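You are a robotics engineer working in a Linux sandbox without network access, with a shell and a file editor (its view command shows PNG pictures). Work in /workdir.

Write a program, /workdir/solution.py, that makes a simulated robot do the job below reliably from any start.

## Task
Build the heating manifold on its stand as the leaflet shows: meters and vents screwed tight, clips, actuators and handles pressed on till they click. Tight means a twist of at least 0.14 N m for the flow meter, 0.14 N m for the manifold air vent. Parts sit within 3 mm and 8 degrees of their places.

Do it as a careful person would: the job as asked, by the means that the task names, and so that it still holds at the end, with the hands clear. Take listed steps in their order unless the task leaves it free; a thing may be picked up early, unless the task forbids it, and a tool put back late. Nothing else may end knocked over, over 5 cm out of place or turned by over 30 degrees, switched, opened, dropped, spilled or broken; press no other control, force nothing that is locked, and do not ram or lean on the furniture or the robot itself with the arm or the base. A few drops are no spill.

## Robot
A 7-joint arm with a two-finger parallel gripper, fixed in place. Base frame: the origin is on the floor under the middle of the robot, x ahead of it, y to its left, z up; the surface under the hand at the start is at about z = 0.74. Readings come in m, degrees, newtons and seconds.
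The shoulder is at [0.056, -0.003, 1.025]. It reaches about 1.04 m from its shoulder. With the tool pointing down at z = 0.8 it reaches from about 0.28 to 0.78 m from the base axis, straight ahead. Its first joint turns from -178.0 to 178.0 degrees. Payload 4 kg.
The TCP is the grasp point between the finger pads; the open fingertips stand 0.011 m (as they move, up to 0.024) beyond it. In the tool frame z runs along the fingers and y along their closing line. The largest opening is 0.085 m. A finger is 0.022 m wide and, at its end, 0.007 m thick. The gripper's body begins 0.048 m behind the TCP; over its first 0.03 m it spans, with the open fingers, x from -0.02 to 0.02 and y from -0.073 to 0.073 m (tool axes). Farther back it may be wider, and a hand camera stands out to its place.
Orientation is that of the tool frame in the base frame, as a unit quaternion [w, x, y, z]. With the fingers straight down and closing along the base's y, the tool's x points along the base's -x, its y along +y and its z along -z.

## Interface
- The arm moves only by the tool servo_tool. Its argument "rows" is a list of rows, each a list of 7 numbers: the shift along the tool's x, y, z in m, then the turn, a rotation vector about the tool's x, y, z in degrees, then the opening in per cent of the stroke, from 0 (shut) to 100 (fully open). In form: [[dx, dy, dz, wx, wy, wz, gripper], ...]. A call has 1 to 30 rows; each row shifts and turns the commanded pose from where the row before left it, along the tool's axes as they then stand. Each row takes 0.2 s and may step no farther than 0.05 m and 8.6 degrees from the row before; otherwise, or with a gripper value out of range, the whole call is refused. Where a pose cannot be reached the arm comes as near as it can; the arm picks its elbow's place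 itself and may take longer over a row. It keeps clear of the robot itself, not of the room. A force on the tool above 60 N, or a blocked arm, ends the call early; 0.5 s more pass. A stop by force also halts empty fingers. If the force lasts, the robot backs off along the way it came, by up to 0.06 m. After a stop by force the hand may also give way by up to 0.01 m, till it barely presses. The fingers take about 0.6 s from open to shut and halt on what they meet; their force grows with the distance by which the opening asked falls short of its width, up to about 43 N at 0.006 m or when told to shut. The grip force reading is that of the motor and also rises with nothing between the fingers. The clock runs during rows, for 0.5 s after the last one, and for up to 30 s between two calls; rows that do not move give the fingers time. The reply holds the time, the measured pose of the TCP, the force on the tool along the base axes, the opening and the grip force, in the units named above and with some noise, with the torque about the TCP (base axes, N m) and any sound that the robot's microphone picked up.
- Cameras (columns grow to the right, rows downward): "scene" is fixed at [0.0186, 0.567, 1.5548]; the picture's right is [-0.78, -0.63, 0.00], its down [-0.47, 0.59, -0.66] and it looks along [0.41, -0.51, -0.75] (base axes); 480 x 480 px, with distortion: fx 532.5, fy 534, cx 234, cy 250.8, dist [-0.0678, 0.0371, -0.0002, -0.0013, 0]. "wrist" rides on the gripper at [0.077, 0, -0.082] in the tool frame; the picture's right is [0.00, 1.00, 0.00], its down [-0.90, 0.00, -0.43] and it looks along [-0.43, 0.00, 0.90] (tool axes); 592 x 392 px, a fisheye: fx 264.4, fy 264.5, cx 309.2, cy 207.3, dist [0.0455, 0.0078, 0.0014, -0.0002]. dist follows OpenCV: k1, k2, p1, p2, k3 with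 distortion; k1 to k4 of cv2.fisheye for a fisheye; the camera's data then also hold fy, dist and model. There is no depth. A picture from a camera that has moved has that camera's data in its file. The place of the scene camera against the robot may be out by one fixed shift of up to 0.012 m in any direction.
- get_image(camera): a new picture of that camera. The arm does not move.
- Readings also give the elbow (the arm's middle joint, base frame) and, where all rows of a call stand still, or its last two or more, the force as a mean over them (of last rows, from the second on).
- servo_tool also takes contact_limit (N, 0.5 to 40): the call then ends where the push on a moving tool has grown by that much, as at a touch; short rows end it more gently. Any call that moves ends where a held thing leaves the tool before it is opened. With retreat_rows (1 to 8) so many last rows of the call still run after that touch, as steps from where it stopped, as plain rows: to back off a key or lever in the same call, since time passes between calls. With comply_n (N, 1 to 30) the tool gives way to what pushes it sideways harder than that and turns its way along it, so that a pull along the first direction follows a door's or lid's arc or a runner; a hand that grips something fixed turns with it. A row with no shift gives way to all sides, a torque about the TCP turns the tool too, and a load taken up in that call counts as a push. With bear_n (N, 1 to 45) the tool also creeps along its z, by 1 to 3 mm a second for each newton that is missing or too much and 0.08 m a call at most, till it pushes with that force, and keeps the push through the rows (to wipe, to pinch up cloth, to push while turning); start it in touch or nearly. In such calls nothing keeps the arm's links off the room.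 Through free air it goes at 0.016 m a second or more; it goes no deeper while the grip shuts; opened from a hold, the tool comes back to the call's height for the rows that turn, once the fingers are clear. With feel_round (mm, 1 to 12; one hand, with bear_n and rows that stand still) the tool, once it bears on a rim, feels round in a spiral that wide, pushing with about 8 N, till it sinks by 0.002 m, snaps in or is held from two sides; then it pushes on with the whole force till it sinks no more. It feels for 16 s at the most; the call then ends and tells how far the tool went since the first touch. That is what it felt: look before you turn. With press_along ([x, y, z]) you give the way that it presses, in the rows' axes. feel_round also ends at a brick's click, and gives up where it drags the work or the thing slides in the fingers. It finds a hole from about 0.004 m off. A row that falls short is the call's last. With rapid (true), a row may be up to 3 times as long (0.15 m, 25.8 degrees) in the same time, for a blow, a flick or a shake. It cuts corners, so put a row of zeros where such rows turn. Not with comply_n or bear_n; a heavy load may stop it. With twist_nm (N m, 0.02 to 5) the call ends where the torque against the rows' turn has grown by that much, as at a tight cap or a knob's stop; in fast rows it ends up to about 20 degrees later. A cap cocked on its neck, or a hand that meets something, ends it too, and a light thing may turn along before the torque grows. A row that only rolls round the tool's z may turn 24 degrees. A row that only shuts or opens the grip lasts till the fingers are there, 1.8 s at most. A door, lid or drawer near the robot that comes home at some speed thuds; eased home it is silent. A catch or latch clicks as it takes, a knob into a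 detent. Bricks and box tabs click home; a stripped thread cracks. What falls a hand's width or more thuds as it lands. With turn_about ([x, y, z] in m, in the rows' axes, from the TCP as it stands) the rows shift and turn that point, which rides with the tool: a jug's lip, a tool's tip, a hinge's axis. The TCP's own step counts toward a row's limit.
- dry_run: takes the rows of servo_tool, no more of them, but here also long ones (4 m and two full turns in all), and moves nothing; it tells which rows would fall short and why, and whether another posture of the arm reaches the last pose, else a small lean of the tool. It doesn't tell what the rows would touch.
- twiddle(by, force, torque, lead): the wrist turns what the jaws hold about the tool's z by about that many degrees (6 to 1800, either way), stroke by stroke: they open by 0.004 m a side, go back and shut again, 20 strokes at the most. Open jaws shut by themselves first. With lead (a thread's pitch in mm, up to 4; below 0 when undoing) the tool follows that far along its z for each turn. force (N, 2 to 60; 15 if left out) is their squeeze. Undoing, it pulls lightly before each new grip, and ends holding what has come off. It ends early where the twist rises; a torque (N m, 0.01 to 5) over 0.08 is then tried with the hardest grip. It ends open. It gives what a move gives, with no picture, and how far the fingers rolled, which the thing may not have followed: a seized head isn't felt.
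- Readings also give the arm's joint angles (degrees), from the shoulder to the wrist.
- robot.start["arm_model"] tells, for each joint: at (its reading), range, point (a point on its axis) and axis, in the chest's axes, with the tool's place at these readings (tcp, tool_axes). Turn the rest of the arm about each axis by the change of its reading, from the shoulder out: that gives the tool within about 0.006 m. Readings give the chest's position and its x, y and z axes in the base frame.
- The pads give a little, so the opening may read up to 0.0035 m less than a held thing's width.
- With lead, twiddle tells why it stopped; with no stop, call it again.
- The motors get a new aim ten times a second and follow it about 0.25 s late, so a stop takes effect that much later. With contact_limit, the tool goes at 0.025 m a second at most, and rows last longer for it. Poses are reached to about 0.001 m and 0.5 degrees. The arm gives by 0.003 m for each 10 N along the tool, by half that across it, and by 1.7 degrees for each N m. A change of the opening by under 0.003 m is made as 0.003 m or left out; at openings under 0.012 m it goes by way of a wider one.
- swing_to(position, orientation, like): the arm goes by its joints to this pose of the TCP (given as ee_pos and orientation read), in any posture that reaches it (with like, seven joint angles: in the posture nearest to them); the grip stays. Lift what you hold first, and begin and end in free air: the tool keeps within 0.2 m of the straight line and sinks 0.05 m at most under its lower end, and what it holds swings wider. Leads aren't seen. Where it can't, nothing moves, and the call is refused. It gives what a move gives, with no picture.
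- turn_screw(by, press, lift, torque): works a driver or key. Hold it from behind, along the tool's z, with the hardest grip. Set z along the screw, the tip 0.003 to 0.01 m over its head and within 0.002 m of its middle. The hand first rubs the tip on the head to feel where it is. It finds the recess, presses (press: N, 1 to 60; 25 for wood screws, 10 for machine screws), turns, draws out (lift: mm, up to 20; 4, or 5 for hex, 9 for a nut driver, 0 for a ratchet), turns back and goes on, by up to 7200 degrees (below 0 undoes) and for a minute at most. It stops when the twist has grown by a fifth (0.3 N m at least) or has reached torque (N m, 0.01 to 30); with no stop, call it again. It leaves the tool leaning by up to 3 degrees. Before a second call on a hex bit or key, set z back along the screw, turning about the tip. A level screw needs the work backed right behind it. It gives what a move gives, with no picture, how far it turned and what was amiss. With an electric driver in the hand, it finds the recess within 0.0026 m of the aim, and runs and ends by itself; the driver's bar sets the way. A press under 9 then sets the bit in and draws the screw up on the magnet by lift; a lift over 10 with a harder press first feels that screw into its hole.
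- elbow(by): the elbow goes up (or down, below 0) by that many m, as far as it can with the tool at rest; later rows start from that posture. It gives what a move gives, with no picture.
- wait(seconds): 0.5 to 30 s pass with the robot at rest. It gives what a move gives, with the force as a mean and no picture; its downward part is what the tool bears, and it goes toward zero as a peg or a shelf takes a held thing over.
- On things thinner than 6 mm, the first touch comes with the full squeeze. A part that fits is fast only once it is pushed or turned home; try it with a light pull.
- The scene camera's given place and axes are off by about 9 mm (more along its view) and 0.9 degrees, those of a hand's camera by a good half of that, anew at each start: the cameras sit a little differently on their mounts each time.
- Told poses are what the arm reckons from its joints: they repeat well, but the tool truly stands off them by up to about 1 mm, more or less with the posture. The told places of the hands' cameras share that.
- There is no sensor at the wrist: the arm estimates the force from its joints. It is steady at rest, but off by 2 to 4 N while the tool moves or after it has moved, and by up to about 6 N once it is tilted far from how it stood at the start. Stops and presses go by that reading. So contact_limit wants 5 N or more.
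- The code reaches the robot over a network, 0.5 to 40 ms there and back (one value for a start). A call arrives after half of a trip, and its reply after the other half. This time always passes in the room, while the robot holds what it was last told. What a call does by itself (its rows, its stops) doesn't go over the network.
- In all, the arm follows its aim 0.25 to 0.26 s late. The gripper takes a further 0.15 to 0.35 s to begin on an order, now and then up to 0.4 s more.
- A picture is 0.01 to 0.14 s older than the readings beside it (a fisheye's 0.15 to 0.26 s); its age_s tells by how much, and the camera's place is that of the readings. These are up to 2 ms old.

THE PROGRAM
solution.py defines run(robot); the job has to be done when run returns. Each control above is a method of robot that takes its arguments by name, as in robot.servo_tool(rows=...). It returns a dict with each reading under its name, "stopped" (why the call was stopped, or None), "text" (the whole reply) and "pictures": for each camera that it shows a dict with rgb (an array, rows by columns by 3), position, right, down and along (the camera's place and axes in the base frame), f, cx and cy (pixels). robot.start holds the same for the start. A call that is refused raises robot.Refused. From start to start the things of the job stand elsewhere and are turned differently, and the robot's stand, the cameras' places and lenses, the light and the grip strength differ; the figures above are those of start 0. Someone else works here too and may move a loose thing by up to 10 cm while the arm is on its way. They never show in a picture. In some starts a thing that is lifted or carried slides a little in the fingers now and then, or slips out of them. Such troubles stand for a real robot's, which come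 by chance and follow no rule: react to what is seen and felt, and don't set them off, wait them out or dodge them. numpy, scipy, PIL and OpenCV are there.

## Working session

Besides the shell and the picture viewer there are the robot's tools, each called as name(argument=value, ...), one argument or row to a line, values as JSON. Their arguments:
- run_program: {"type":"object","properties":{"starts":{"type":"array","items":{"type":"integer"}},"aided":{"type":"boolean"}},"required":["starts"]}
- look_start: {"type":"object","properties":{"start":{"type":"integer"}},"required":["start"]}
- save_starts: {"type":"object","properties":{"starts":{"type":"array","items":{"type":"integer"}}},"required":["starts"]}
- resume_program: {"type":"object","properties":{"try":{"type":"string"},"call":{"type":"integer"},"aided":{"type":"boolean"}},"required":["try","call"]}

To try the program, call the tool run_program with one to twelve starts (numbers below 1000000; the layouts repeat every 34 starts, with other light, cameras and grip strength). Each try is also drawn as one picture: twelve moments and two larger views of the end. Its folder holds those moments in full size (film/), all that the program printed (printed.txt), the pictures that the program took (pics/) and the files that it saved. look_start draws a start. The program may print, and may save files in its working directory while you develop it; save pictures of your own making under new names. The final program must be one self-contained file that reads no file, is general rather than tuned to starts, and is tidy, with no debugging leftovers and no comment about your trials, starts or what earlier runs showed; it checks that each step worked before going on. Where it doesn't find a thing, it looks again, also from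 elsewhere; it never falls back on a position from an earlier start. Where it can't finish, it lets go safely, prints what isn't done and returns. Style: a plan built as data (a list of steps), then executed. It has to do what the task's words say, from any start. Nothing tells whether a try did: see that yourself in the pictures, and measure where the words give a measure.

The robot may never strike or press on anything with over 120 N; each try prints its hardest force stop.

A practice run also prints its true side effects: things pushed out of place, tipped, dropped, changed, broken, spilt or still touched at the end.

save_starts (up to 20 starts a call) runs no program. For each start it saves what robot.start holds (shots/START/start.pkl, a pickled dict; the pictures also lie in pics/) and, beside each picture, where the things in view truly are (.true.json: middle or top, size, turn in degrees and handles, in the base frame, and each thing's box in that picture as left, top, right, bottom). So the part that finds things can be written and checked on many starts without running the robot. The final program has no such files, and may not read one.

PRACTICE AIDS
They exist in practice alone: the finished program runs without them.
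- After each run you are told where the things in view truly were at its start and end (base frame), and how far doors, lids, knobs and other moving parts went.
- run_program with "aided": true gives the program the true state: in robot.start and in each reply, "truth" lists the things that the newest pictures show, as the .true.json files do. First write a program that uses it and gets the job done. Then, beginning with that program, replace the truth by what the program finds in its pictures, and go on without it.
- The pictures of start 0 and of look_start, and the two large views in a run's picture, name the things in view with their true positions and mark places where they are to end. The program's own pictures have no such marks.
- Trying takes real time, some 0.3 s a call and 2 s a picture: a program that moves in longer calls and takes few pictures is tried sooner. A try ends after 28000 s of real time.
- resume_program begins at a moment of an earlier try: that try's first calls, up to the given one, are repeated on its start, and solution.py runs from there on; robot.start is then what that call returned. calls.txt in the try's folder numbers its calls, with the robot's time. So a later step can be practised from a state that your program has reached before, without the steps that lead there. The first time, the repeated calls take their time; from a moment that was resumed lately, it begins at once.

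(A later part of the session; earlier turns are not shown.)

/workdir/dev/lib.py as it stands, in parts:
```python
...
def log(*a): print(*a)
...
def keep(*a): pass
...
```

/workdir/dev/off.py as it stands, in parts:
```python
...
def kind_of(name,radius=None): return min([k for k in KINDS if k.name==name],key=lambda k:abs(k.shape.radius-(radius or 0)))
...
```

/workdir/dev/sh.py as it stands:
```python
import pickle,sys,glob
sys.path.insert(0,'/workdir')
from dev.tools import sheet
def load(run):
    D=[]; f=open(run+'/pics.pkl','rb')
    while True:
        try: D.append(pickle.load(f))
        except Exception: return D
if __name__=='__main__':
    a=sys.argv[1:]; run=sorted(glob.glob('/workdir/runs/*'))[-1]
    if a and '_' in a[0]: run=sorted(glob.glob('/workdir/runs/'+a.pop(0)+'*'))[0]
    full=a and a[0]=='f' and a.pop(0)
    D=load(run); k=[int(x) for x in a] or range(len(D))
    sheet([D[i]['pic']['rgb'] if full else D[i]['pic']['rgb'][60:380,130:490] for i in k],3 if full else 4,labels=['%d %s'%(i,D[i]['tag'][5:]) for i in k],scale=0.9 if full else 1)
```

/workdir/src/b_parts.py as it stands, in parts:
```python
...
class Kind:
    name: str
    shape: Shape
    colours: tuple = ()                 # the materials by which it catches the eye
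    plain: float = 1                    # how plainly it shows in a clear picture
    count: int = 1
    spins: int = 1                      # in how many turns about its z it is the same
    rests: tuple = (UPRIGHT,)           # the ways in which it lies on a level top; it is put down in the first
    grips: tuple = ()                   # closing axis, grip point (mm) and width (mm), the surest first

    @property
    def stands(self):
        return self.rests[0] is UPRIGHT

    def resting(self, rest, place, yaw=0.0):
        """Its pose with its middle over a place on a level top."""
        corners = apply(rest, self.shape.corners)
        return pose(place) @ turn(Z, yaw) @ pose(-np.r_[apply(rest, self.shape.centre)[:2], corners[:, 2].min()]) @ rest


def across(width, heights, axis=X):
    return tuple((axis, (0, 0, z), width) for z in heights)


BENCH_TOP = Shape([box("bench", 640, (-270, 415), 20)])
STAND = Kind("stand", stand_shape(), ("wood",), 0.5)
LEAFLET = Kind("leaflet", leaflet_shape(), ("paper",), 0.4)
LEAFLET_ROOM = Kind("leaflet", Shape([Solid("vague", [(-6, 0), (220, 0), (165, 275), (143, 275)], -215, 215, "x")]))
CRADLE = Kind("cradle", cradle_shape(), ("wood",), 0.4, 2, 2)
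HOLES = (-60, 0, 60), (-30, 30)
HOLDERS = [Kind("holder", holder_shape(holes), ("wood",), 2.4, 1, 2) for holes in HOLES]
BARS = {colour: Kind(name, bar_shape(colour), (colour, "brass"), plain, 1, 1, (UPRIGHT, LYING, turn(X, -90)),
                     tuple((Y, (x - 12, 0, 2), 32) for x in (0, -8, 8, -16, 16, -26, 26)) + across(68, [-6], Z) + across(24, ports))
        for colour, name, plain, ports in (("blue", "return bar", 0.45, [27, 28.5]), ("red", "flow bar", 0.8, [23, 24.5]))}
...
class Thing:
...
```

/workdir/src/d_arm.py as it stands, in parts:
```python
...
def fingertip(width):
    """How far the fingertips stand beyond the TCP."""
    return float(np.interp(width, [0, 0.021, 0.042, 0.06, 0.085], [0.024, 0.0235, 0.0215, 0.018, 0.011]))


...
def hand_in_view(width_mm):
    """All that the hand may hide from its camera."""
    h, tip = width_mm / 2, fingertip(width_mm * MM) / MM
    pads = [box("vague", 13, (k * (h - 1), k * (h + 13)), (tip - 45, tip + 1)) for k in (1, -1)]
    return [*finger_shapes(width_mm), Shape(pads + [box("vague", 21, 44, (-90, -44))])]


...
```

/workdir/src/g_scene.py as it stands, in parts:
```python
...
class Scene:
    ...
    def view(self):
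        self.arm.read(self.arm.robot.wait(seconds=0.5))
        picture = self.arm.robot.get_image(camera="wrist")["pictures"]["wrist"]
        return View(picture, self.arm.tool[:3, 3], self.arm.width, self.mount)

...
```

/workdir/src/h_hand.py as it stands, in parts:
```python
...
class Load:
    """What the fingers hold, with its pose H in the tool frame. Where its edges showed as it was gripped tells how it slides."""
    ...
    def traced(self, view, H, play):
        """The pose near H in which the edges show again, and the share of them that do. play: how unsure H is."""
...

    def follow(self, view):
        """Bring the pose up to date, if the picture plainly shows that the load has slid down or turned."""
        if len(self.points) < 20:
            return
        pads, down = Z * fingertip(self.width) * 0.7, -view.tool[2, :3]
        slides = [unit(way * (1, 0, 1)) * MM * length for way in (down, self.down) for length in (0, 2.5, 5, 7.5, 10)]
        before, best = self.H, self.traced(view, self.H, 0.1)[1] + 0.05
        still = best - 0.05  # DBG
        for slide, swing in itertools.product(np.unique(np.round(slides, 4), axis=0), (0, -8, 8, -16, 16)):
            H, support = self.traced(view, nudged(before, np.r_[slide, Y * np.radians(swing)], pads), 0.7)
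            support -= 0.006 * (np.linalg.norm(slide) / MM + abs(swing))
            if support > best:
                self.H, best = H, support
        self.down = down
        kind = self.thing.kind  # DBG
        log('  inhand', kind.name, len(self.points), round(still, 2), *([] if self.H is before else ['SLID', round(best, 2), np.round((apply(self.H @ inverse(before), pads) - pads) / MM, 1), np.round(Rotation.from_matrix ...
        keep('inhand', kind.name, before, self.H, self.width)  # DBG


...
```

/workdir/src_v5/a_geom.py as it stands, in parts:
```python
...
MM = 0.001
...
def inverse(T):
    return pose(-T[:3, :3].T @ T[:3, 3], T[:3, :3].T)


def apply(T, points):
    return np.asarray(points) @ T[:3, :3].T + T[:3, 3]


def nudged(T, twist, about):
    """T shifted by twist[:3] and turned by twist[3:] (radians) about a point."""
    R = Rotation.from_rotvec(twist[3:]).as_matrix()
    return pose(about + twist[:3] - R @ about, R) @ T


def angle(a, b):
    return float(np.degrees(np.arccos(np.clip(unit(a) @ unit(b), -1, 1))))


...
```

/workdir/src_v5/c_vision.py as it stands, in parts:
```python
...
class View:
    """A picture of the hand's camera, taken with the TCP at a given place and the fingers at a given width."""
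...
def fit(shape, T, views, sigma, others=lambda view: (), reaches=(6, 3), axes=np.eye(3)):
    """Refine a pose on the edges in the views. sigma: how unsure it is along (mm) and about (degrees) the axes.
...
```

View /workdir/tmp/m.png

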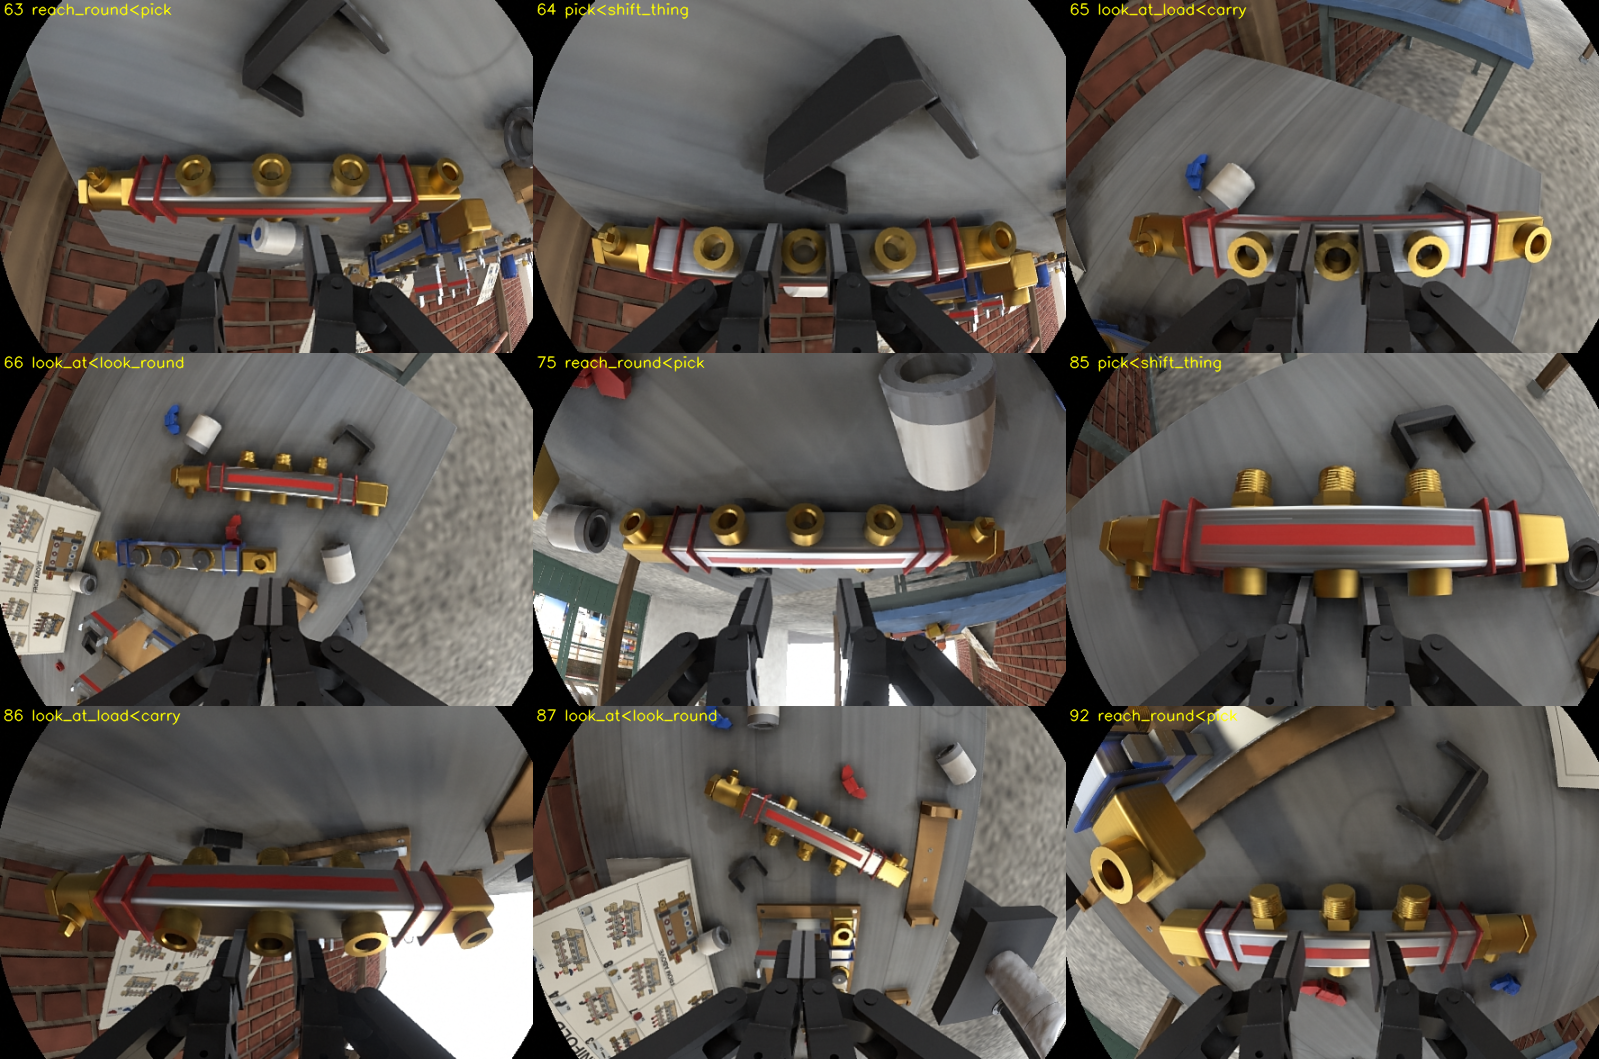

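```bash
cd /workdir; grep -e INJ -e MOVE -e SETB -e inhand -e "  set" -e DONE -e searched -e PIC -e recheck runs/041_start0/log.txt | sed -n '/INJECT/,/does not go on/p' | cut -c1-110; cat src/c_vision.py | sed -n 60,196p
```

```text
INJECT 0.58 [454. -99. 936.]
SETBACK injected 
140 PIC 31 view<look_at<look_round
143 PIC 32 view<look_at<look_round
146 PIC 33 view<look_at<look_round
149 PIC 34 view<look_at<look_round
152 PIC 35 view<look_at<look_round
155 PIC 36 view<look_at<look_round
  searched return bar [[50.0, -91.0, 83.0, 6]]
158 PIC 37 view<look_at<look_round
161 PIC 38 view<look_at<look_round
  recheck flow bar  0.64 1.43 [-0.3 -0.6 -0.6]
  recheck return bar * 1.25 2.16 [ 0.1  0.  -0.4]
  recheck cradle  3.68 2.02 [ 0.3 -0.1 -0. ]
MOVE return bar True cost 2.0 lean 5 0 w 24 [ 434. -100.  822.] 5 [480. -50. 807.]
165 PIC 39 view<reach_round<pick
172 PIC 40 view<pick<mount
179 PIC 41 view<look_at_load<carry
  inhand return bar 1945 0.54
  set return bar True [ 0.5 -0.1 40.2] [ 3.  -1.3 -5.2] 
192 PIC 42 view<look_at_load<carry
  inhand return bar 1945 0.53
  set return bar True [ 0.   0.2 40. ] [ 1.6 -0.4 -4.5] 
202 PIC 43 view<look_at_load<carry
  inhand return bar 1945 0.53
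  set return bar True [ 0.1 -0.2 40. ] [ 0.8 -1.1 -3.4] 
SETBACK the return bar does not go on 
INJECT 0.59 [518. -34. 960.]
SETBACK injected 
254 PIC 50 view<look_at<look_round
257 PIC 51 view<look_at<look_round
260 PIC 52 view<look_at<look_round
263 PIC 53 view<look_at<look_round
266 PIC 54 view<look_at<look_round
270 PIC 55 view<look_at<look_round
  searched flow bar [[3.0, -30.0, 27.0, 92]]
273 PIC 56 view<look_at<look_round
276 PIC 57 view<look_at<look_round
  recheck return bar  1.23 1.72 [ 0.8 -0.2  1.5]
  recheck flow bar * 1.37 2.22 [ 0.2  0.  -0.2]
  recheck actuator  0.0 0.9 [0.6 1.6 0. ]
MOVE flow bar False cost 4.3 lean 1 0 w 24 [495. -52. 767.] 90 [ 479. -526.  759.]
280 PIC 58 view<reach_round<pick
288 PIC 59 view<pick<shift_thing
295 PIC 60 view<look_at_load<carry
  inhand flow bar 852 0.52
  set flow bar True [-0.4  0.2 -0.3] [ 1.2 -1.2 -6.5] 
310 PIC 61 view<look_at<look_round
313 PIC 62 view<look_at<look_round
  recheck return bar  0.67 1.17 [-0.5 -0.9 -0. ]
  recheck flow bar * 0.89 2.39 [-0.3 -0.3  1.2]
  recheck saddle clip  0.85 1.8 [-0.1 -0.1 -0. ]
  recheck actuator  1.29 1.71 [-0.4 -0.1  0. ]
MOVE flow bar False cost 3.9 lean 36 54 w 24 [ 485. -530.  761.] 91 [ 439. -453.  780.]
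317 PIC 63 view<reach_round<pick
329 PIC 64 view<pick<shift_thing
338 PIC 65 view<look_at_load<carry
  inhand flow bar 1278 0.16
  set flow bar True [-0.4 -0.1 -3.9] [ 1.6 -2.6 -9.9] 
348 PIC 66 view<look_at<look_round
351 PIC 67 view<look_at<look_round
  recheck return bar  1.12 2.2 [-0.3 -0.4 -0.7]
  recheck flow bar * 0.0 1.62 [ 0.8  2.3 -7.4]
  recheck cradle  2.57 1.11 [ 0.6 -0.6 -0. ]
  recheck saddle clip  1.71 1.68 [ 0.1 -0.1 -0. ]
  recheck actuator  1.24 1.85 [ 0.3  0.3 -0. ]
  recheck actuator  0.66 1.79 [-0.2  0.  -0. ]
  recheck red handle  0.77 1.98 [-0.1  0.1 -0. ]
354 PIC 68 view<look_at<look_round
357 PIC 69 view<look_at<look_round
  recheck return bar  1.0 1.7 [ 0.1 -0.  -0.2]
  recheck flow bar * 1.0 2.09 [-0.1 -0.  -0. ]
  recheck saddle clip  1.34 1.73 [ 0.   0.2 -0. ]
  recheck actuator  1.16 1.96 [-0.  -0.2 -0. ]
  recheck actuator  0.88 2.01 [-0. -0. -0.]
  recheck red handle  0.86 1.88 [-0.  0. -0.]
MOVE flow bar False cost 2.9 lean 5 5 w 68 [ 451. -456.  760.] 91 [ 481. -523.  759.]
362 PIC 70 view<reach_round<pick
370 PIC 71 view<pick<shift_thing
376 PIC 72 view<look_at_load<carry
  inhand flow bar 902 0.65
  set flow bar True [ 0.3 -0.3  1.6] [ 2.2 -0.8 -7.5] 
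391 PIC 73 view<look_at<look_round
394 PIC 74 view<look_at<look_round
  recheck return bar  1.03 1.21 [-0.1 -0.2 -0. ]
  recheck flow bar * 0.91 2.04 [ 0.9 -0.9  1.6]
  recheck saddle clip  1.36 1.63 [-0.1 -0.1  0. ]
  recheck actuator  1.1 1.91 [-0.3 -0.2  0. ]
MOVE flow bar False cost 4.6 lean 36 55 w 24 [ 486. -531.  761.] 91 [ 449. -484.  780.]
399 PIC 75 view<reach_round<pick
SETBACK the fingers meet something 
411 PIC 76 view<look_at<look_round
414 PIC 77 view<look_at<look_round
  recheck return bar * 1.4 1.96 [-0.2  0.2  0.2]
  recheck flow bar  0.86 2.18 [-0.  -0.8 -1. ]
  recheck cradle  3.74 1.61 [ 0.4 -0.6 -0. ]
  recheck saddle clip  0.0 0.04 [0. 0. 0.]
  recheck red handle  0.68 1.87 [-0.1  0.3 -0. ]
MOVE return bar True cost 0.4 lean 0 0 w 32 [ 526. -290.  777.] 0 [480. -50. 807.]
419 PIC 78 view<reach_round<pick
426 PIC 79 view<pick<mount
433 PIC 80 view<look_at_load<carry
  inhand return bar 1176 0.59
  set return bar True [ 0.3 -0.1  0.3] [ 2.   1.4 -5.3] 
442 PIC 81 view<mount<attempt
DONE return bar 0 resume 441 wall 628 cpu 91
446 PIC 82 view<look_at<look_round
449 PIC 83 view<look_at<look_round
  recheck flow bar * 0.9 2.2 [0.2 0.8 0.6]
  recheck saddle clip  1.1 1.45 [ 0.   0.3 -0. ]
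  recheck actuator  1.1 1.87 [ 0.1  0.2 -0. ]
MOVE flow bar False cost 4.3 lean 36 55 w 24 [ 486. -531.  760.] 91 [ 519. -286.  780.]
454 PIC 84 view<reach_round<pick
466 PIC 85 view<pick<shift_thing
474 PIC 86 view<look_at_load<carry
  inhand flow bar 1839 0.1
  set flow bar True [ 0.1  0.5 -3.4] [ 3.6 -1.  -4.8] 
486 PIC 87 view<look_at<look_round
489 PIC 88 view<look_at<look_round
  recheck flow bar * 0 1.78 [0. 0. 0.]
  recheck cradle  3.75 2.14 [-0.3  0.3 -0. ]
  recheck saddle clip  0.72 1.63 [ 0.1 -0.1  0. ]
  recheck red handle  0.89 2.25 [ 0.  -0.4 -0. ]
492 PIC 89 view<look_at<take_stock
495 PIC 90 view<look_at<look_round
498 PIC 91 view<look_at<look_round
  recheck flow bar * 0.73 2.21 [ 0.2 -0.5 -0. ]
  recheck cradle  4.2 2.84 [-0.2  0.3 -0. ]
  recheck saddle clip  1.25 1.89 [0.2 0.1 0. ]
  recheck red handle  1.11 2.24 [0.4 0.5 0. ]
MOVE flow bar False cost 2.1 lean 4 0 w 24 [ 521. -300.  760.] 94 [ 529. -296.  759.]
502 PIC 92 view<reach_round<pick
SETBACK the fingers meet something 
516 PIC 93 view<look_at<look_round
519 PIC 94 view<look_at<look_round
522 PIC 95 view<look_at<look_round
525 PIC 96 view<look_at<look_round
528 PIC 97 view<look_at<look_round
532 PIC 98 view<look_at<look_round
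535 PIC 99 view<look_at<look_round
538 PIC 100 view<look_at<look_round
  recheck flow bar * 0.77 2.2 [-0.2  0.2  0.2]
  recheck cradle  4.36 2.11 [0.  0.1 0. ]
  recheck saddle clip  0.84 1.81 [-0.2  0.1  0. ]
  recheck red handle  1.06 2.26 [-0.2 -0.1  0. ]
MOVE flow bar False cost 2.2 lean 5 0 w 24 [ 520. -301.  760.] 95 [ 529. -297.  759.]
542 PIC 101 view<reach_round<pick
SETBACK the fingers meet something 
550 PIC 102 view<look_at<look_round
553 PIC 103 view<look_at<look_round
556 PIC 104 view<look_at<look_round
559 PIC 105 view<look_at<look_round
562 PIC 106 view<look_at<look_round
565 PIC 107 view<look_at<look_round
568 PIC 108 view<look_at<stand_clear
def first_hits(view, rays, bodies):
    """Depth, material, surface normal and index of the first of the bodies (shape, pose) that each ray meets."""
    depth, material, which = np.full(len(rays), np.inf), np.zeros(len(rays), int), np.full(len(rays), -1)
    facet = np.zeros_like(rays)
    for i, (shape, T) in enumerate(bodies):
        to = apply(T, shape.centre) - view.eye
        k = np.nonzero(to @ to - np.maximum(rays @ to, 0) ** 2 < shape.radius ** 2)[0]
        if len(k):
            d, m, n = shape.cast(apply(inverse(T), view.eye), rays[k] @ T[:3, :3])
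            nearer = d < depth[k]
            k = k[nearer]
            depth[k], material[k], facet[k], which[k] = d[nearer], m[nearer], n[nearer] @ T[:3, :3].T, i
    return depth, material, facet, which


# ---------------------------------------------------------------- fitting shapes to the edges in pictures

STEP = 0.5


def outline(shape, T, view, others=(), spacing=2.5):
    """Visible points on the shape's edges: places, pixels, normals, and how the look changes across them."""
    eye = apply(inverse(T), view.eye)
    facing = np.einsum("esk,ek->es", shape.sides, eye - shape.edges.mean(1)) > 0
    rim = np.nonzero(facing[:, 0] != facing[:, 1])[0]
    chosen = np.r_[rim, np.nonzero(facing.all(1) & shape.sharp)[0]]
    ends = apply(T, shape.edges[chosen])
    length = np.linalg.norm(np.diff(view.project(ends), axis=1)[:, 0], axis=1).clip(1e-6, 600)
    total = np.cumsum(length)
    marks = np.arange(spacing / 2, total[-1], spacing)
    k = np.searchsorted(total, marks)
    along = ends[k, 1] - ends[k, 0]
    points = ends[k, 1] - along * ((total[k] - marks) / length[k])[:, None]
    pixels = view.project(points)
    normals = unit(view.project(points + unit(along) * 1e-4) - pixels)[:, ::-1] * [1, -1]
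    keep = view.shows(pixels, 4)
    points, pixels, normals, edge = points[keep], pixels[keep], normals[keep], chosen[k][keep]
    rays = view.rays(np.vstack([pixels + 0.4 * normals, pixels - 0.4 * normals]))
    depth, material, facet, which = (np.stack(np.split(a, 2)) for a in first_hits(view, rays, [(shape, T), *others]))
    distance = np.linalg.norm(points - view.eye, axis=1)
    looks = MATERIAL_LOOKS[material]
    change = (looks[0] - looks[1])[:, :3]
    change[:, 2] *= np.abs(change[:, 2]) > np.hypot(*looks[..., 5])
    coloured = np.hypot(change[:, 0], change[:, 1]) > 0.13
    keep = (depth > distance * 0.975).all(0) & ((depth < distance * 1.04) & (which == 0)).any(0)
    rise = (facet[0] * facet[1]).sum(1) < 0.9
    keep &= ~np.isnan(change[:, 0]) & (coloured | (change[:, 2] != 0) | rise)
    change[coloured, 2], change[~coloured, :2] = 0, 0
    return points[keep], pixels[keep], normals[keep], unit(np.nan_to_num(change[keep])), edge[keep]


def edge_profiles(view, pixels, normals, change, reach):
    """How well the expected edge shows at each half pixel along the normals; only the peaks are kept."""
    half = int(reach / STEP)
    steps = np.arange(-half - 6, half + 7) * STEP
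    line = pixels[:, None] + steps[:, None] * normals[:, None]
    across = normals[:, None, ::-1] * [1, -1]
    rgb = sample(np.float32(view.rgb), np.array([line - across, line, line + across])).mean(0)

    def at(k):
        return rgb[:, 6 + k:len(steps) - 6 + k]

    slope = (at(1) + at(2) - at(-1) - at(-2)) / 2
    grey = slope.mean(-1)
    strength = np.sqrt(grey ** 2 + 3 * ((slope - grey[..., None]) ** 2).mean(-1))
    ahead, behind = (at(2) + at(3) + at(4)) / 3, (at(-2) + at(-3) + at(-4)) / 3
    tint = np.einsum("nkc,nc->nk", chroma(ahead) - chroma(behind), change[:, :2])
    light = np.log((ahead.sum(-1) + 30) / (behind.sum(-1) + 30)) * change[:, 2:]
    uncoloured = ~change[:, :2].any(1, keepdims=True)
    strength = strength * np.maximum(ramp(tint, 0.02, 0.14) + ramp(light, 0.02, 0.2), 0.5 * uncoloured)
    left, mid, right = strength[:, :-2], strength[:, 1:-1], strength[:, 2:]
    peak = (mid > left) & (mid >= right)
    offset = steps[7:-7] + STEP * np.where(peak, (right - left) / (2 * (2 * mid - left - right) + 1e-6), 0)
    score = peak * mid ** 2 / (mid ** 2 + 12.0 ** 2) * np.sqrt(mid / (mid.max(1, keepdims=True) + 1e-6))
    best = np.argsort(-score, axis=1)[:, :4]
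    return np.take_along_axis(offset, best, 1), np.take_along_axis(score, best, 1)


def observe(shape, T, view, others, reach):
    """Edge points, the pixels that each moves across its edge per metre, and where edges show near it."""
    points, pixels, normals, change, edge = outline(shape, T, view, others)
    gain = np.stack([((view.project(points + e * 1e-4) - pixels) * normals).sum(1) / 1e-4 for e in np.eye(3)], 1)
    return (points, gain, *edge_profiles(view, pixels, normals, change, reach), edge)


def agree(J, offsets, scores, stiffness, start, blur):
    """The parameters that bring most points onto edges, by annealed least squares; stiffness pulls them to start."""
    x = np.zeros(J.shape[1])
    for sigma in np.geomspace(blur, 0.6, 7):
        for _ in range(2):
            miss = offsets - (J @ x)[:, None]
            w = scores * np.exp(-0.5 * (miss / sigma) ** 2)
            w /= (w.sum(1, keepdims=True) + 0.2) * max(sigma, 1.0) ** 2
            H = J.T @ (J * w.sum(1)[:, None]) + np.diag(stiffness)
            x = x + np.linalg.solve(H, J.T @ (w * miss).sum(1) + stiffness * (start - x))
    support = (scores * np.exp(-0.5 * ((offsets - (J @ x)[:, None]) / 0.9) ** 2)).max(1)
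    return x, support


def fit(shape, T, views, sigma, others=lambda view: (), reaches=(6, 3), axes=np.eye(3)):
    """Refine a pose on the edges in the views. sigma: how unsure it is along (mm) and about (degrees) the axes.

    Returns the pose and the share of the outline that lies on edges."""
    stiffness = 1 / np.r_[np.array(sigma[:3]) * MM, np.radians(sigma[3:])].clip(1e-7) ** 2
    gone, support = np.zeros(6), np.zeros(1)
    for reach in reaches:
        centre = apply(T, shape.centre)
        points, gain, offsets, scores, _ = (np.concatenate(a) for a in zip(
            *[observe(shape, T, view, others(view), reach) for view in views]))
        if len(points) < 20:
            return T, 0.0
        J = np.c_[gain @ axes, np.cross(points - centre, gain) @ axes]
        x, support = agree(J, offsets, scores, stiffness, -gone, reach / 2)
        T, gone = nudged(T, np.r_[axes @ x[:3], axes @ x[3:]], centre), gone + x
    return T, float(support.mean())


def calibrate(things, views, mount):
    """Fit the camera's pose on the hand, together with the poses of things on the bench, to the edges in the views."""
    sigma = np.r_[[8 * MM] * 3, [0.015] * 3, np.tile([0.02, 0.02, 1e-4, 1e-3, 1e-3, 0.1], len(things))]
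    gone = np.zeros(len(sigma))
    for reach in (10, 8, 5, 3, 3):
        found = []
        for (k, thing), view in itertools.product(enumerate(things), views):
            others = [(shape, view.tool) for shape in hand_in_view(round(view.width / MM))]
            points, gain, offsets, scores, _ = observe(*thing.body, view, others, reach)
            J = np.zeros((len(points), len(sigma)))
            J[:, :6] = -np.c_[gain @ view.T[:3, :3], np.cross(points - view.eye, gain) @ view.T[:3, :3]]
            J[:, 6 + 6 * k:12 + 6 * k] = np.c_[gain, np.cross(points - thing.T[:3, 3], gain)]
            found.append((J, offsets, scores))
        x, support = agree(*(np.concatenate(a) for a in zip(*found)), 20 / sigma ** 2, -gone, reach / 2)
        mount, gone = mount @ nudged(np.eye(4), x[:6], np.zeros(3)), gone + x
        for k, thing in enumerate(things):
            thing.T = nudged(thing.T, x[6 + 6 * k:12 + 6 * k], thing.T[:3, 3])
        for view in views:
            view.set_mount(mount)
    return mount, float(support.mean())
```

```bash
cd /workdir; ./py dev/sh.py 041_start0 f 37 38 39 40 41 42; cat dev/off.py dev/tp.py; ./py -m dev.tp 041_start0 "return bar" 37 39 40 41 42
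```

```text
import sys; sys.path.insert(0,'/workdir')
from dev.lib import *
from dev.sh import load
import dev.lib as L
def log(*a): print(*a)
L.log=log
def rundir(p): return sorted(glob.glob('/workdir/runs/'+p+'*'))[0]
def offline(p,n=None):
    r=rundir(p); D=load(r)[:n]; m,F=pickle.load(open(r+'/found.pkl','rb'))
    sc=Scene(None); sc.mount=m; sc.stand=Thing(STAND,F[0][2],loose=False); sc.things=[sc.stand,Thing(LEAFLET_ROOM,sc.stand.T@at(10,180),loose=False)]
    return sc,[View(d['pic'],d['p'],d['w'],m) for d in D],F
def kept(p):
    K=[]; f=open(rundir(p)+'/keep.pkl','rb')
    while True:
        try: K.append(pickle.load(f))
        except Exception: return K
KINDS=[STAND,LEAFLET_ROOM,*BARS.values(),*FITTINGS,*SMALL_PARTS]
def kind_of(name,radius=None): return min([k for k in KINDS if k.name==name],key=lambda k:abs(k.shape.radius-(radius or 0)))
def job_at(rec):
    job=Job.__new__(Job); job.scene=sc=Scene(None); sc.unknown=[]; sc.mount=rec[3]
    sc.things=[Thing(kind_of(n,r),T,loose=l) for n,r,T,l in rec[2]]; sc.stand=sc.things[0]; sc.unknown=[(BEYOND_BENCH,sc.stand.T)]; return job
if __name__=='__main__':
    sc,V,F=offline(sys.argv[1],21); sc.find_stand=lambda:V; sc.sweep=lambda:[]; sc.look_at=lambda *a:[]
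    ts=sc.take_stock; sc.take_stock=lambda s,g,r: ts(s,g,1)
    t=time.time(); sc.survey(); print(time.time()-t)
    t=time.time(); te=sc.terrain(); print('terrain',time.time()-t)
    for m in (2,4,8,14,24,44,60): t=time.time(); te.under(np.zeros((1,3)),m); print(m,round(time.time()-t,3),end=' ')
"""tp.py RUN name pics...: truth of things with that name in stand frame"""
from dev.off import *
r=rundir(sys.argv[1]); D=load(r); S=job_at([k for k in kept(sys.argv[1]) if k[1]=='scene'][0]).scene.stand.T
for i in map(int,sys.argv[3:]):
    print(i,[(t['name'][-8:],*np.int32(np.round(apply(inverse(S),t['centre'])/MM)).tolist(),'t%d'%t['tilt'],'y%d'%wrap(t['yaw']-heading(S[:3,0]))) for t in D[i]['truth'] if any(n in t['name'] for n in sys.argv[2].split(','))])
37 [('turn bar', 50, -90, 82, 't5', 'y57')]
39 [('turn bar', 50, -90, 82, 't5', 'y57')]
40 [('turn bar', 50, -91, 82, 't5', 'y57')]
41 [('turn bar', -7, -45, 118, 't0', 'y0')]
42 [('turn bar', -7, -46, 118, 't0', 'y0')]
```

View /workdir/tmp/m.png

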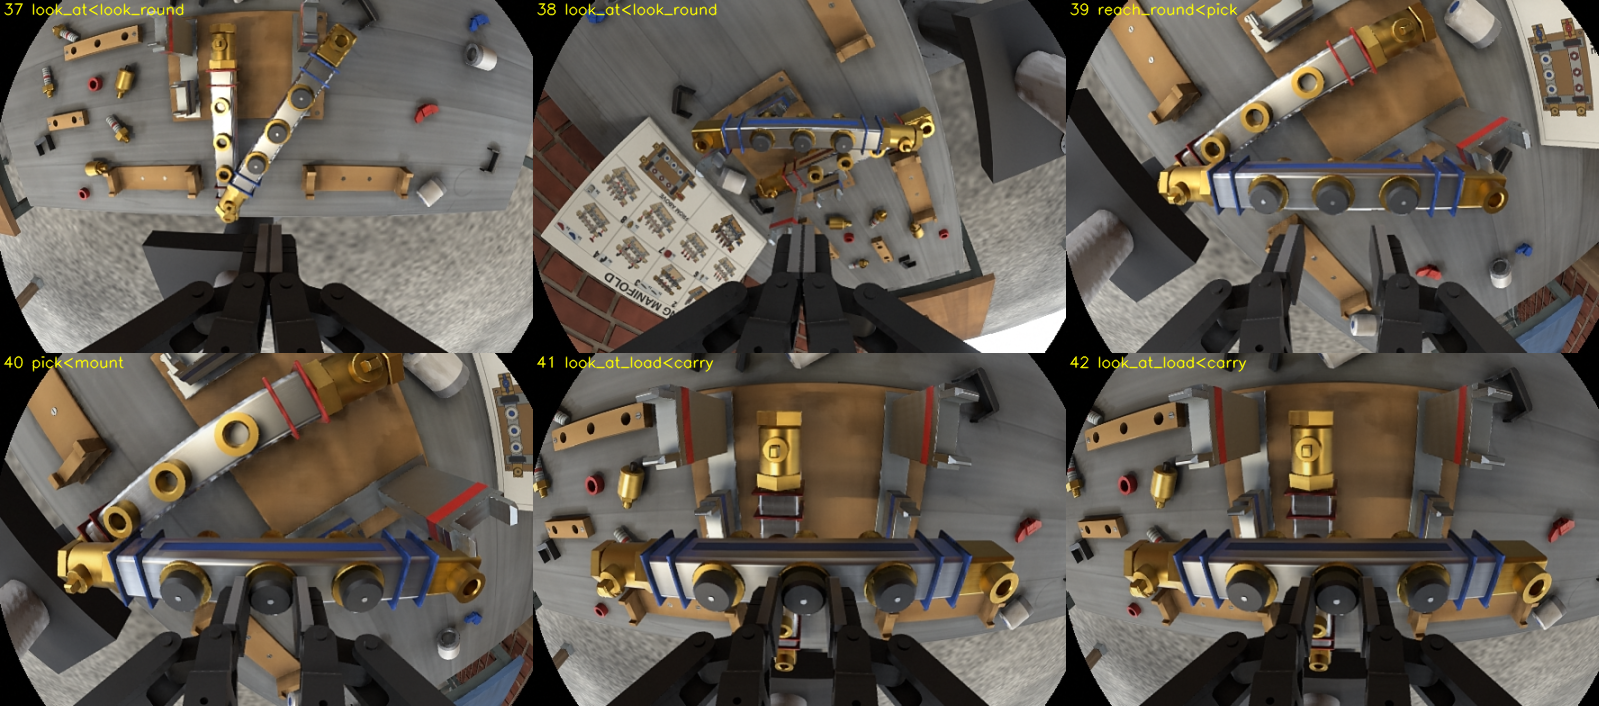

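```bash
cd /workdir; ./py -m dev.tp 041_start0 "bar" 8 12 20 28 29 30 31 32; grep -e INJ -e MOVE -e SETB -e inhand -e "  set" -e DONE -e PIC -e ASIDE runs/041_start0/log.txt | sed -n '24,36p' | cut -c1-110; cat dev/ed.py; cat dev/real.py
```

```text
8 [('flow bar', -26, -99, 42, 't5', 'y-92'), ('turn bar', 102, -120, 41, 't5', 'y64')]
12 [('flow bar', -26, -99, 42, 't5', 'y-92'), ('turn bar', 102, -120, 41, 't5', 'y64')]
20 [('flow bar', -26, -99, 42, 't5', 'y-92'), ('turn bar', 102, -120, 41, 't5', 'y64')]
28 [('flow bar', -26, -99, 42, 't5', 'y-92'), ('turn bar', 102, -120, 41, 't5', 'y64')]
29 [('flow bar', -26, -99, 42, 't5', 'y-92'), ('turn bar', 102, -120, 41, 't5', 'y64')]
30 [('flow bar', -26, -99, 42, 't5', 'y-92'), ('turn bar', 103, -120, 41, 't5', 'y64')]
31 [('flow bar', -25, -99, 42, 't5', 'y-92'), ('turn bar', 50, -90, 82, 't5', 'y57')]
32 [('flow bar', -25, -99, 42, 't5', 'y-92'), ('turn bar', 50, -90, 82, 't5', 'y57')]
76 PIC 23 view<look_at<look_round
ASIDE lock ring [570.  89. 747.] [525. 230. 740.]
80 PIC 24 view<reach_round<pick
92 PIC 25 view<pick<shift_thing
98 PIC 26 view<look_at_load<carry
  inhand lock ring 94 0.46
  set lock ring True [ 0.1  0.2 -0.1] [ 2.  -0.4 -0.6] 
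110 PIC 27 view<look_at<look_round
113 PIC 28 view<look_at<look_round
MOVE return bar True cost 2.0 lean 5 0 w 24 [ 404. -152.  781.] 5 [480. -50. 807.]
117 PIC 29 view<reach_round<pick
129 PIC 30 view<pick<mount
INJECT 0.58 [454. -99. 936.]
def sub(path, old, new):
    path='/workdir/src/'+path.replace('.py','')+'.py' if '/' not in path else path
    s=open(path).read(); assert s.count(old)==1,(path,old,s.count(old)); open(path,'w').write(s.replace(old,new))
def between(path,a,b,new):
    path='/workdir/src/'+path.replace('.py','')+'.py' if '/' not in path else path
    s=open(path).read(); assert s.count(a)==1,(a,s.count(a)); i=s.index(a); j=s.index(b,i+1) if b else len(s); open(path,'w').write(s[:i]+new+s[j:])
"""kinematic dry run on the real layouts: real.py n..."""
from dev.kin import *
def scene_rec(n):
    for p in ('037','036','035','034','032'):
        if glob.glob('/workdir/runs/%s_start%d'%(p,n)):
            K=[]; f=open('/workdir/runs/%s_start%d/keep.pkl'%(p,n),'rb')
            while True:
                k=pickle.load(f)
                if k[1]=='scene': return k
def real(n):
    rec=scene_rec(n); job=job_at(rec); job.scene.arm=job.arm=FakeArm(); job.hand=Hand(job.arm,job.scene)
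    job.done={STEPS[i]:job.scene.things[j] for i,j in rec[4].items()}; return job
if __name__=='__main__':
    for n in map(int,sys.argv[1:]):
        job=real(n); STAT.clear(); NOTE.clear(); t=time.time(); miss=[k.name for k in job.scene.missing()]
        try: job.build()
        except Setback as e: NOTE.append('GAVE UP '+str(e))
        c=collections.Counter(n.split('[')[0] for n in NOTE)
        print(n,miss,'done',len(job.done),'moves',len(STAT['moves']),'deg',int(sum(STAT['deg'])),'%ds'%(time.time()-t),dict(c),flush=True)
```

```bash
cd /workdir; sed -n '/def build/,/^def run/p' src_v5/i_job.py; diff <(sed -n '/^PLAN/,/^TRIES/p' src_v5/i_job.py) <(sed -n '/^PLAN/,/^TRIES/p' src/i_job.py); cat dev/kin.py; grep -e MOVE -e DONE -e SETB runs/032_start0/log.txt | head -8
```

```text
    def build(self):
        self.scene.survey()
        self.clear_room()
        for stage in PLAN:
            for step, _ in itertools.product(stage * 2, range(TRIES)):
                if step not in self.done:
                    self.attempt(self.mount, step)
            if any(step not in self.done for step in stage):
                return
            if stage is PLAN[0]:
                self.scene.measure_manifold()
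                if self.scene.missing():
                    self.scene.search_bench()
                self.clear_room()


def run(robot):
"""kinematic dry run of the whole job on random layouts: kin.py seed0 seed1"""
from dev.off import *
import dev.lib as L, collections
STAT=collections.defaultdict(list); NOTE=[]
L.log=lambda *a: NOTE.append(' '.join(map(str,a))) if a[0] in('SETBACK','ASIDE','PUSH') else STAT['moves'].append(1) if a[0]=='MOVE' else None
L.print=lambda *a:None; L.resumed=lambda j:False
class FakeArm(Arm):
    def __init__(s):
        s.heard='';s.popped=False;s.load=NO_LOAD; s.joints=np.array([0,12,0,85,0,83,0.]); s.tool=s.aim=s.bound_for=tool_and_forearm(s.joints[None])[0][0]; s.width=s.opening=0; s.force=0; s.squeeze=20; s.robot=type('R',(),dict(n=0,twiddle=None))
    def hold(s,n=2,**o):
        if 'bear_n' in o: s.heard='snap'
    def order(s,c,**k): return dict(stopped='torque asked')
    def jaws(s,o): s.opening=s.width=o
    def move(s,goal,step=0,**o):
        if o.get('contact_limit')==7 and len(s.load): goal=shift(z=max(0,BENCH-apply(goal,s.load)[:,2].min()))@goal
        if o.get('contact_limit')==6: goal=shift(z=.006)@goal
        q=nearest_posture(goal,s.joints)
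        if q is None: NOTE.append('unreachable move'); return
        s.joints=q; s.tool=s.aim=goal
    def swing(s,goal,q,splits=2):
        STAT['deg'].append(abs(q-s.joints).max())
        if len(s.load): STAT['high'].append(goal[2,3]-BENCH)
        s.joints=q; s.tool=s.aim=goal
def pick(s,thing,grasp):
    s.reach_round(thing,grasp); s.arm.width=grasp.width; s.load=type('Ld',(),dict(thing=thing,width=grasp.width,H=inverse(grasp.G),follow=lambda s,v:None))()
    s.arm.load=apply(s.load.H,thing.kind.shape.skin(10)); s.scene.forget(thing); s.arm.rise(0.055)
lt=Hand.lower_to
Hand.pick=pick; Hand.lower_to=lambda s,T,h,b: lt(s,T,h,0)
Scene.view=lambda s:type('V',(),dict(tool=s.arm.tool,eye=(s.arm.tool@CAMERA)[:3,3])); Scene.study=lambda s,v:None; Scene.rejudged=lambda s,t,st,a=0:t; Scene.take_stock=lambda *a:None; Scene.survey=lambda s:None
Scene.refitted=lambda s,b,v,l:b.T; Scene.measure_manifold=lambda s:[]; Scene.search_bench=lambda s:None
def sf(s,kind,place,seats): raise Setback('lost')
Scene.search_for=sf
STANDS=[v[0] if v[0][:3,1]@(v[0][:3,3]-SHOULDER)>0 else v[0]@turn(Z,180) for v in pickle.load(open('/workdir/tmp/stands.pkl','rb')).values()]
FIX=[(HOLDERS[0],(-260,71)),(HOLDERS[1],(-374,-59)),(CRADLE,(190,-190)),(CRADLE,(-190,-190))]
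def layout(seed,gap=4):
    rng=np.random.default_rng(seed); S=STANDS[seed%len(STANDS)]
    job=Job.__new__(Job); job.arm=FakeArm(); job.scene=sc=Scene(job.arm); job.hand=Hand(job.arm,sc); job.done={}; sc.unknown=[]
    sc.stand=Thing(STAND,S,loose=False); sc.things=[sc.stand,Thing(LEAFLET_ROOM,S@at(10,205),loose=False)]+[Thing(k,S@at(*p)) for k,p in FIX]
    sc.things+=[Thing(BARS['red'],S@at(-190,-190,46.5)),Thing(BARS['blue'],S@at(190,-190,46.5))]
    if np.linalg.norm((sc.things[-1].centre-SHOULDER)[:2])<0.3: sc.things[-1].T=S@at(250,0,40)@turn(Z,90)
    for k in SMALL_PARTS:
        for _ in range(k.count):
            te=sc.terrain()
            while True:
                p=apply(S,(rng.uniform(-.53,.53),rng.uniform(-.26,.15),0)); r=np.linalg.norm((p-SHOULDER)[:2])
                T=k.resting(k.rests[0] if k in(RING,METER,VENT) else LYING,p,rng.uniform(0,360))
                if 0.3<r<0.9 and te.under(apply(T,k.shape.skin(4)),gap).max()<BENCH+1e-4: break
            sc.things.append(Thing(k,T))
    return job
if __name__=='__main__':
    for seed in range(int(sys.argv[1]),int(sys.argv[2])):
        job=layout(seed); STAT.clear(); NOTE.clear(); t=time.time()
        try: job.build()
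        except Setback as e: NOTE.append('GAVE UP '+str(e))
        c=collections.Counter(n.split('[')[0] for n in NOTE)
        print(seed,'done',len(job.done),'moves',len(STAT['moves']),'deg',int(sum(STAT['deg'])),'high',np.round(np.percentile(STAT['high'],[50,90,100]),2),'%ds'%(time.time()-t),dict(c),flush=True)
SETBACK no return bar can be picked up 
SETBACK no return bar can be picked up 
SETBACK no return bar can be picked up 
SETBACK no return bar can be picked up 
SETBACK no return bar can be picked up 
SETBACK no return bar can be picked up 
MOVE flow bar True cost 0.7 lean 5 0 w 0.032 [427. -24. 783.] [570. -50. 862.]
DONE flow bar 1 resume 175 wall 358 cpu 58
```

```bash
cd /workdir; cp -r src src_v6; cat > tmp/e.py <<'EOF'
from dev.ed import *
sub('h_hand','''    def follow(self, view):
        """Bring the pose up to date, if the picture plainly shows that the load has slid down or turned."""
        if len(self.points) < 20:
            return
        pads, down = Z * fingertip(self.width) * 0.7, -view.tool[2, :3]
''','''    @property
    def dangles(self):
        """Whether it is a bar held by a port, which swings far under its own weight."""
        return self.thing.kind in BARS.values() and abs(self.H[1, 0]) > 0.9

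    def swung(self, view):
        """The pose that shows best among all swings about the pads."""
        hand, pads = [(shape, view.tool) for shape in hand_in_view(round(view.width / MM))], apply(self.H, Z * 25 * MM)
        starts = [view.tool @ nudged(self.H, np.r_[0, 0, 0, Y * np.radians(swing)], pads) for swing in range(-72, 73, 6)]
        fits = [fit(self.thing.kind.shape, T, [view], (1.5, 0.3, 1.5, 0.3, 2, 0.3), lambda _: hand, (6, 3), view.tool[:3, :3]) for T in starts]
        log('  swung', [round(f[1], 2) for f in fits])  # DBG
        return inverse(view.tool) @ max(fits, key=lambda result: result[1])[0]

    def follow(self, view):
        """Bring the pose up to date, if the picture plainly shows that the load has slid down or turned."""
        if self.dangles and self.traced(view, self.H, 0.1)[1] < 0.4:
            self.H = self.swung(view)
            return
        if len(self.points) < 20:
            return
        pads, down = Z * fingertip(self.width) * 0.7, -view.tool[2, :3]
''')
EOF
./py -m tmp.e; cat dev/lib.py; cat > dev/t26.py <<'EOF'
"""swing tracking of port-gripped bars vs truth"""
from dev.off import *
L.keep=lambda *a:None
for r in sorted(glob.glob('/workdir/runs/'+sys.argv[1]+'*')):
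    D=load(r); K=[]; f=open(r+'/keep.pkl','rb')
    while True:
        try: K.append(pickle.load(f))
        except Exception: break
    for k in K:
        if k[1]=='grip': g=k
        if k[1]=='inhand' and 'bar' in k[2] and abs(k[3][1,0])>0.9:
            d=D[k[0]]; v=View(d['pic'],d['p'],d['w'],g[4]); kind=kind_of(k[2])
            ld=Load.__new__(Load); ld.thing=Thing(kind,None); ld.H=g[3]; ld.width=0.024
            L.log=lambda *a: S.append(a[1]); S=[]
            t=time.time(); H=ld.swung(v); T=v.tool@H; tr=[x for x in d['truth'] if x['name'].endswith(k[2])]
            s=np.sort(S[0])[::-1]
            print(r[-8:],k[0],k[2][:4],'swing',round(Rotation.from_matrix((H@inverse(g[3]))[:3,:3]).as_rotvec(degrees=True)[1],1),'tilt',round(angle(T[:3,2],Z),1),tr and (tr[0]['tilt'],np.round((apply(T,kind.shape.centre)-tr[0]['centre'])/MM,1)),s[[0,2,5]],'%.1fs'%(time.time()-t))
EOF
./py -m dev.t26 041
```

```text
import sys,pickle,glob,time,json; sys.path.insert(0,'/workdir')
def log(*a): print(*a)
RESUME=("",-1)
def keep(*a): pass
for f in sorted(glob.glob('/workdir/src/*.py')): exec(compile(open(f).read(),f,'exec'))
from dev.tools import sheet
np.set_printoptions(precision=2,suppress=True,linewidth=170)
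1_start0 41 retu swing -0.3 tilt 0.5 (0, array([-0.9,  0.4,  1.3])) [0.5  0.49 0.26] 1.1s
1_start0 42 retu swing -0.2 tilt 0.4 (0, array([-0. ,  0.4,  1.4])) [0.49 0.49 0.25] 1.1s
1_start0 43 retu swing -0.1 tilt 0.4 (0, array([-0.6,  0.6,  0.9])) [0.5  0.49 0.26] 1.0s
1_start0 44 retu swing -0.1 tilt 0.4 (0, array([-0.7,  0.6,  1.3])) [0.52 0.51 0.26] 1.0s
1_start0 45 retu swing 0.1 tilt 0.3 (1, array([0.1, 0.5, 0.7])) [0.5  0.5  0.26] 1.0s
1_start0 60 flow swing 1.2 tilt 88.8 (89, array([-0.1, -1.2,  0.3])) [0.5  0.5  0.36] 0.9s
1_start0 65 flow swing 33.3 tilt 33.4 (35, array([0.2, 0.7, 0.8])) [0.45 0.34 0.25] 0.9s
1_start0 86 flow swing -32.8 tilt 32.7 (34, array([ 0.2, -0.7,  0.9])) [0.5  0.5  0.26] 1.1s
1_start1 41 retu swing -8.7 tilt 81.3 (80, array([0. , 0.7, 0.6])) [0.41 0.28 0.17] 1.2s
1_start1 46 retu swing -36.0 tilt 35.9 (36, array([ 0.4, -0.5,  1.5])) [0.43 0.42 0.21] 1.1s
1_start1 53 retu swing 31.5 tilt 31.3 (149, array([-2.8, -2.7, -5. ])) [0.43 0.42 0.21] 1.1s
1_start1 60 retu swing -13.0 tilt 12.9 (13, array([-0.7, -0.2,  1.8])) [0.49 0.49 0.43] 1.1s
_start15 45 retu swing 10.9 tilt 11.1 (12, array([1.4, 0.4, 1.3])) [0.16 0.16 0.15] 0.8s
_start15 73 flow swing -29.3 tilt 29.1 (30, array([-0.2, -1.4,  1.1])) [0.5  0.46 0.18] 0.9s
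_start15 80 flow swing -34.2 tilt 34.0 (35, array([ 0.2, -1.2,  0.6])) [0.47 0.36 0.19] 0.9s
_start15 91 retu swing -17.2 tilt 17.2 (17, array([-0.7,  0.6,  1. ])) [0.46 0.45 0.32] 1.0s
_start15 99 retu swing -20.0 tilt 20.1 (20, array([ 0.6, -0.7,  0.8])) [0.46 0.46 0.34] 1.0s
_start15 114 retu swing -58.9 tilt 58.9 (59, array([ 1. , -1.2,  0.3])) [0.42 0.42 0.15] 1.0s
1_start2 46 retu swing -1.4 tilt 1.5 (1, array([-0.3, -0.3,  0.8])) [0.48 0.48 0.38] 1.0s
1_start5 36 retu swing 3.7 tilt 3.8 (4, array([-0.6,  0.8,  0.9])) [0.6  0.6  0.58] 0.8s
1_start5 73 flow swing 0.8 tilt 1.3 (1, array([0.3, 0.3, 1.4])) [0.58 0.58 0.34] 0.8s
1_start9 39 retu swing -1.1 tilt 1.3 (1, array([0.8, 0.2, 0.4])) [0.48 0.48 0.37] 1.1s
1_start9 66 flow swing -0.6 tilt 0.7 (0, array([0.2, 0.7, 1.6])) [0.49 0.49 0.24] 0.9s
```

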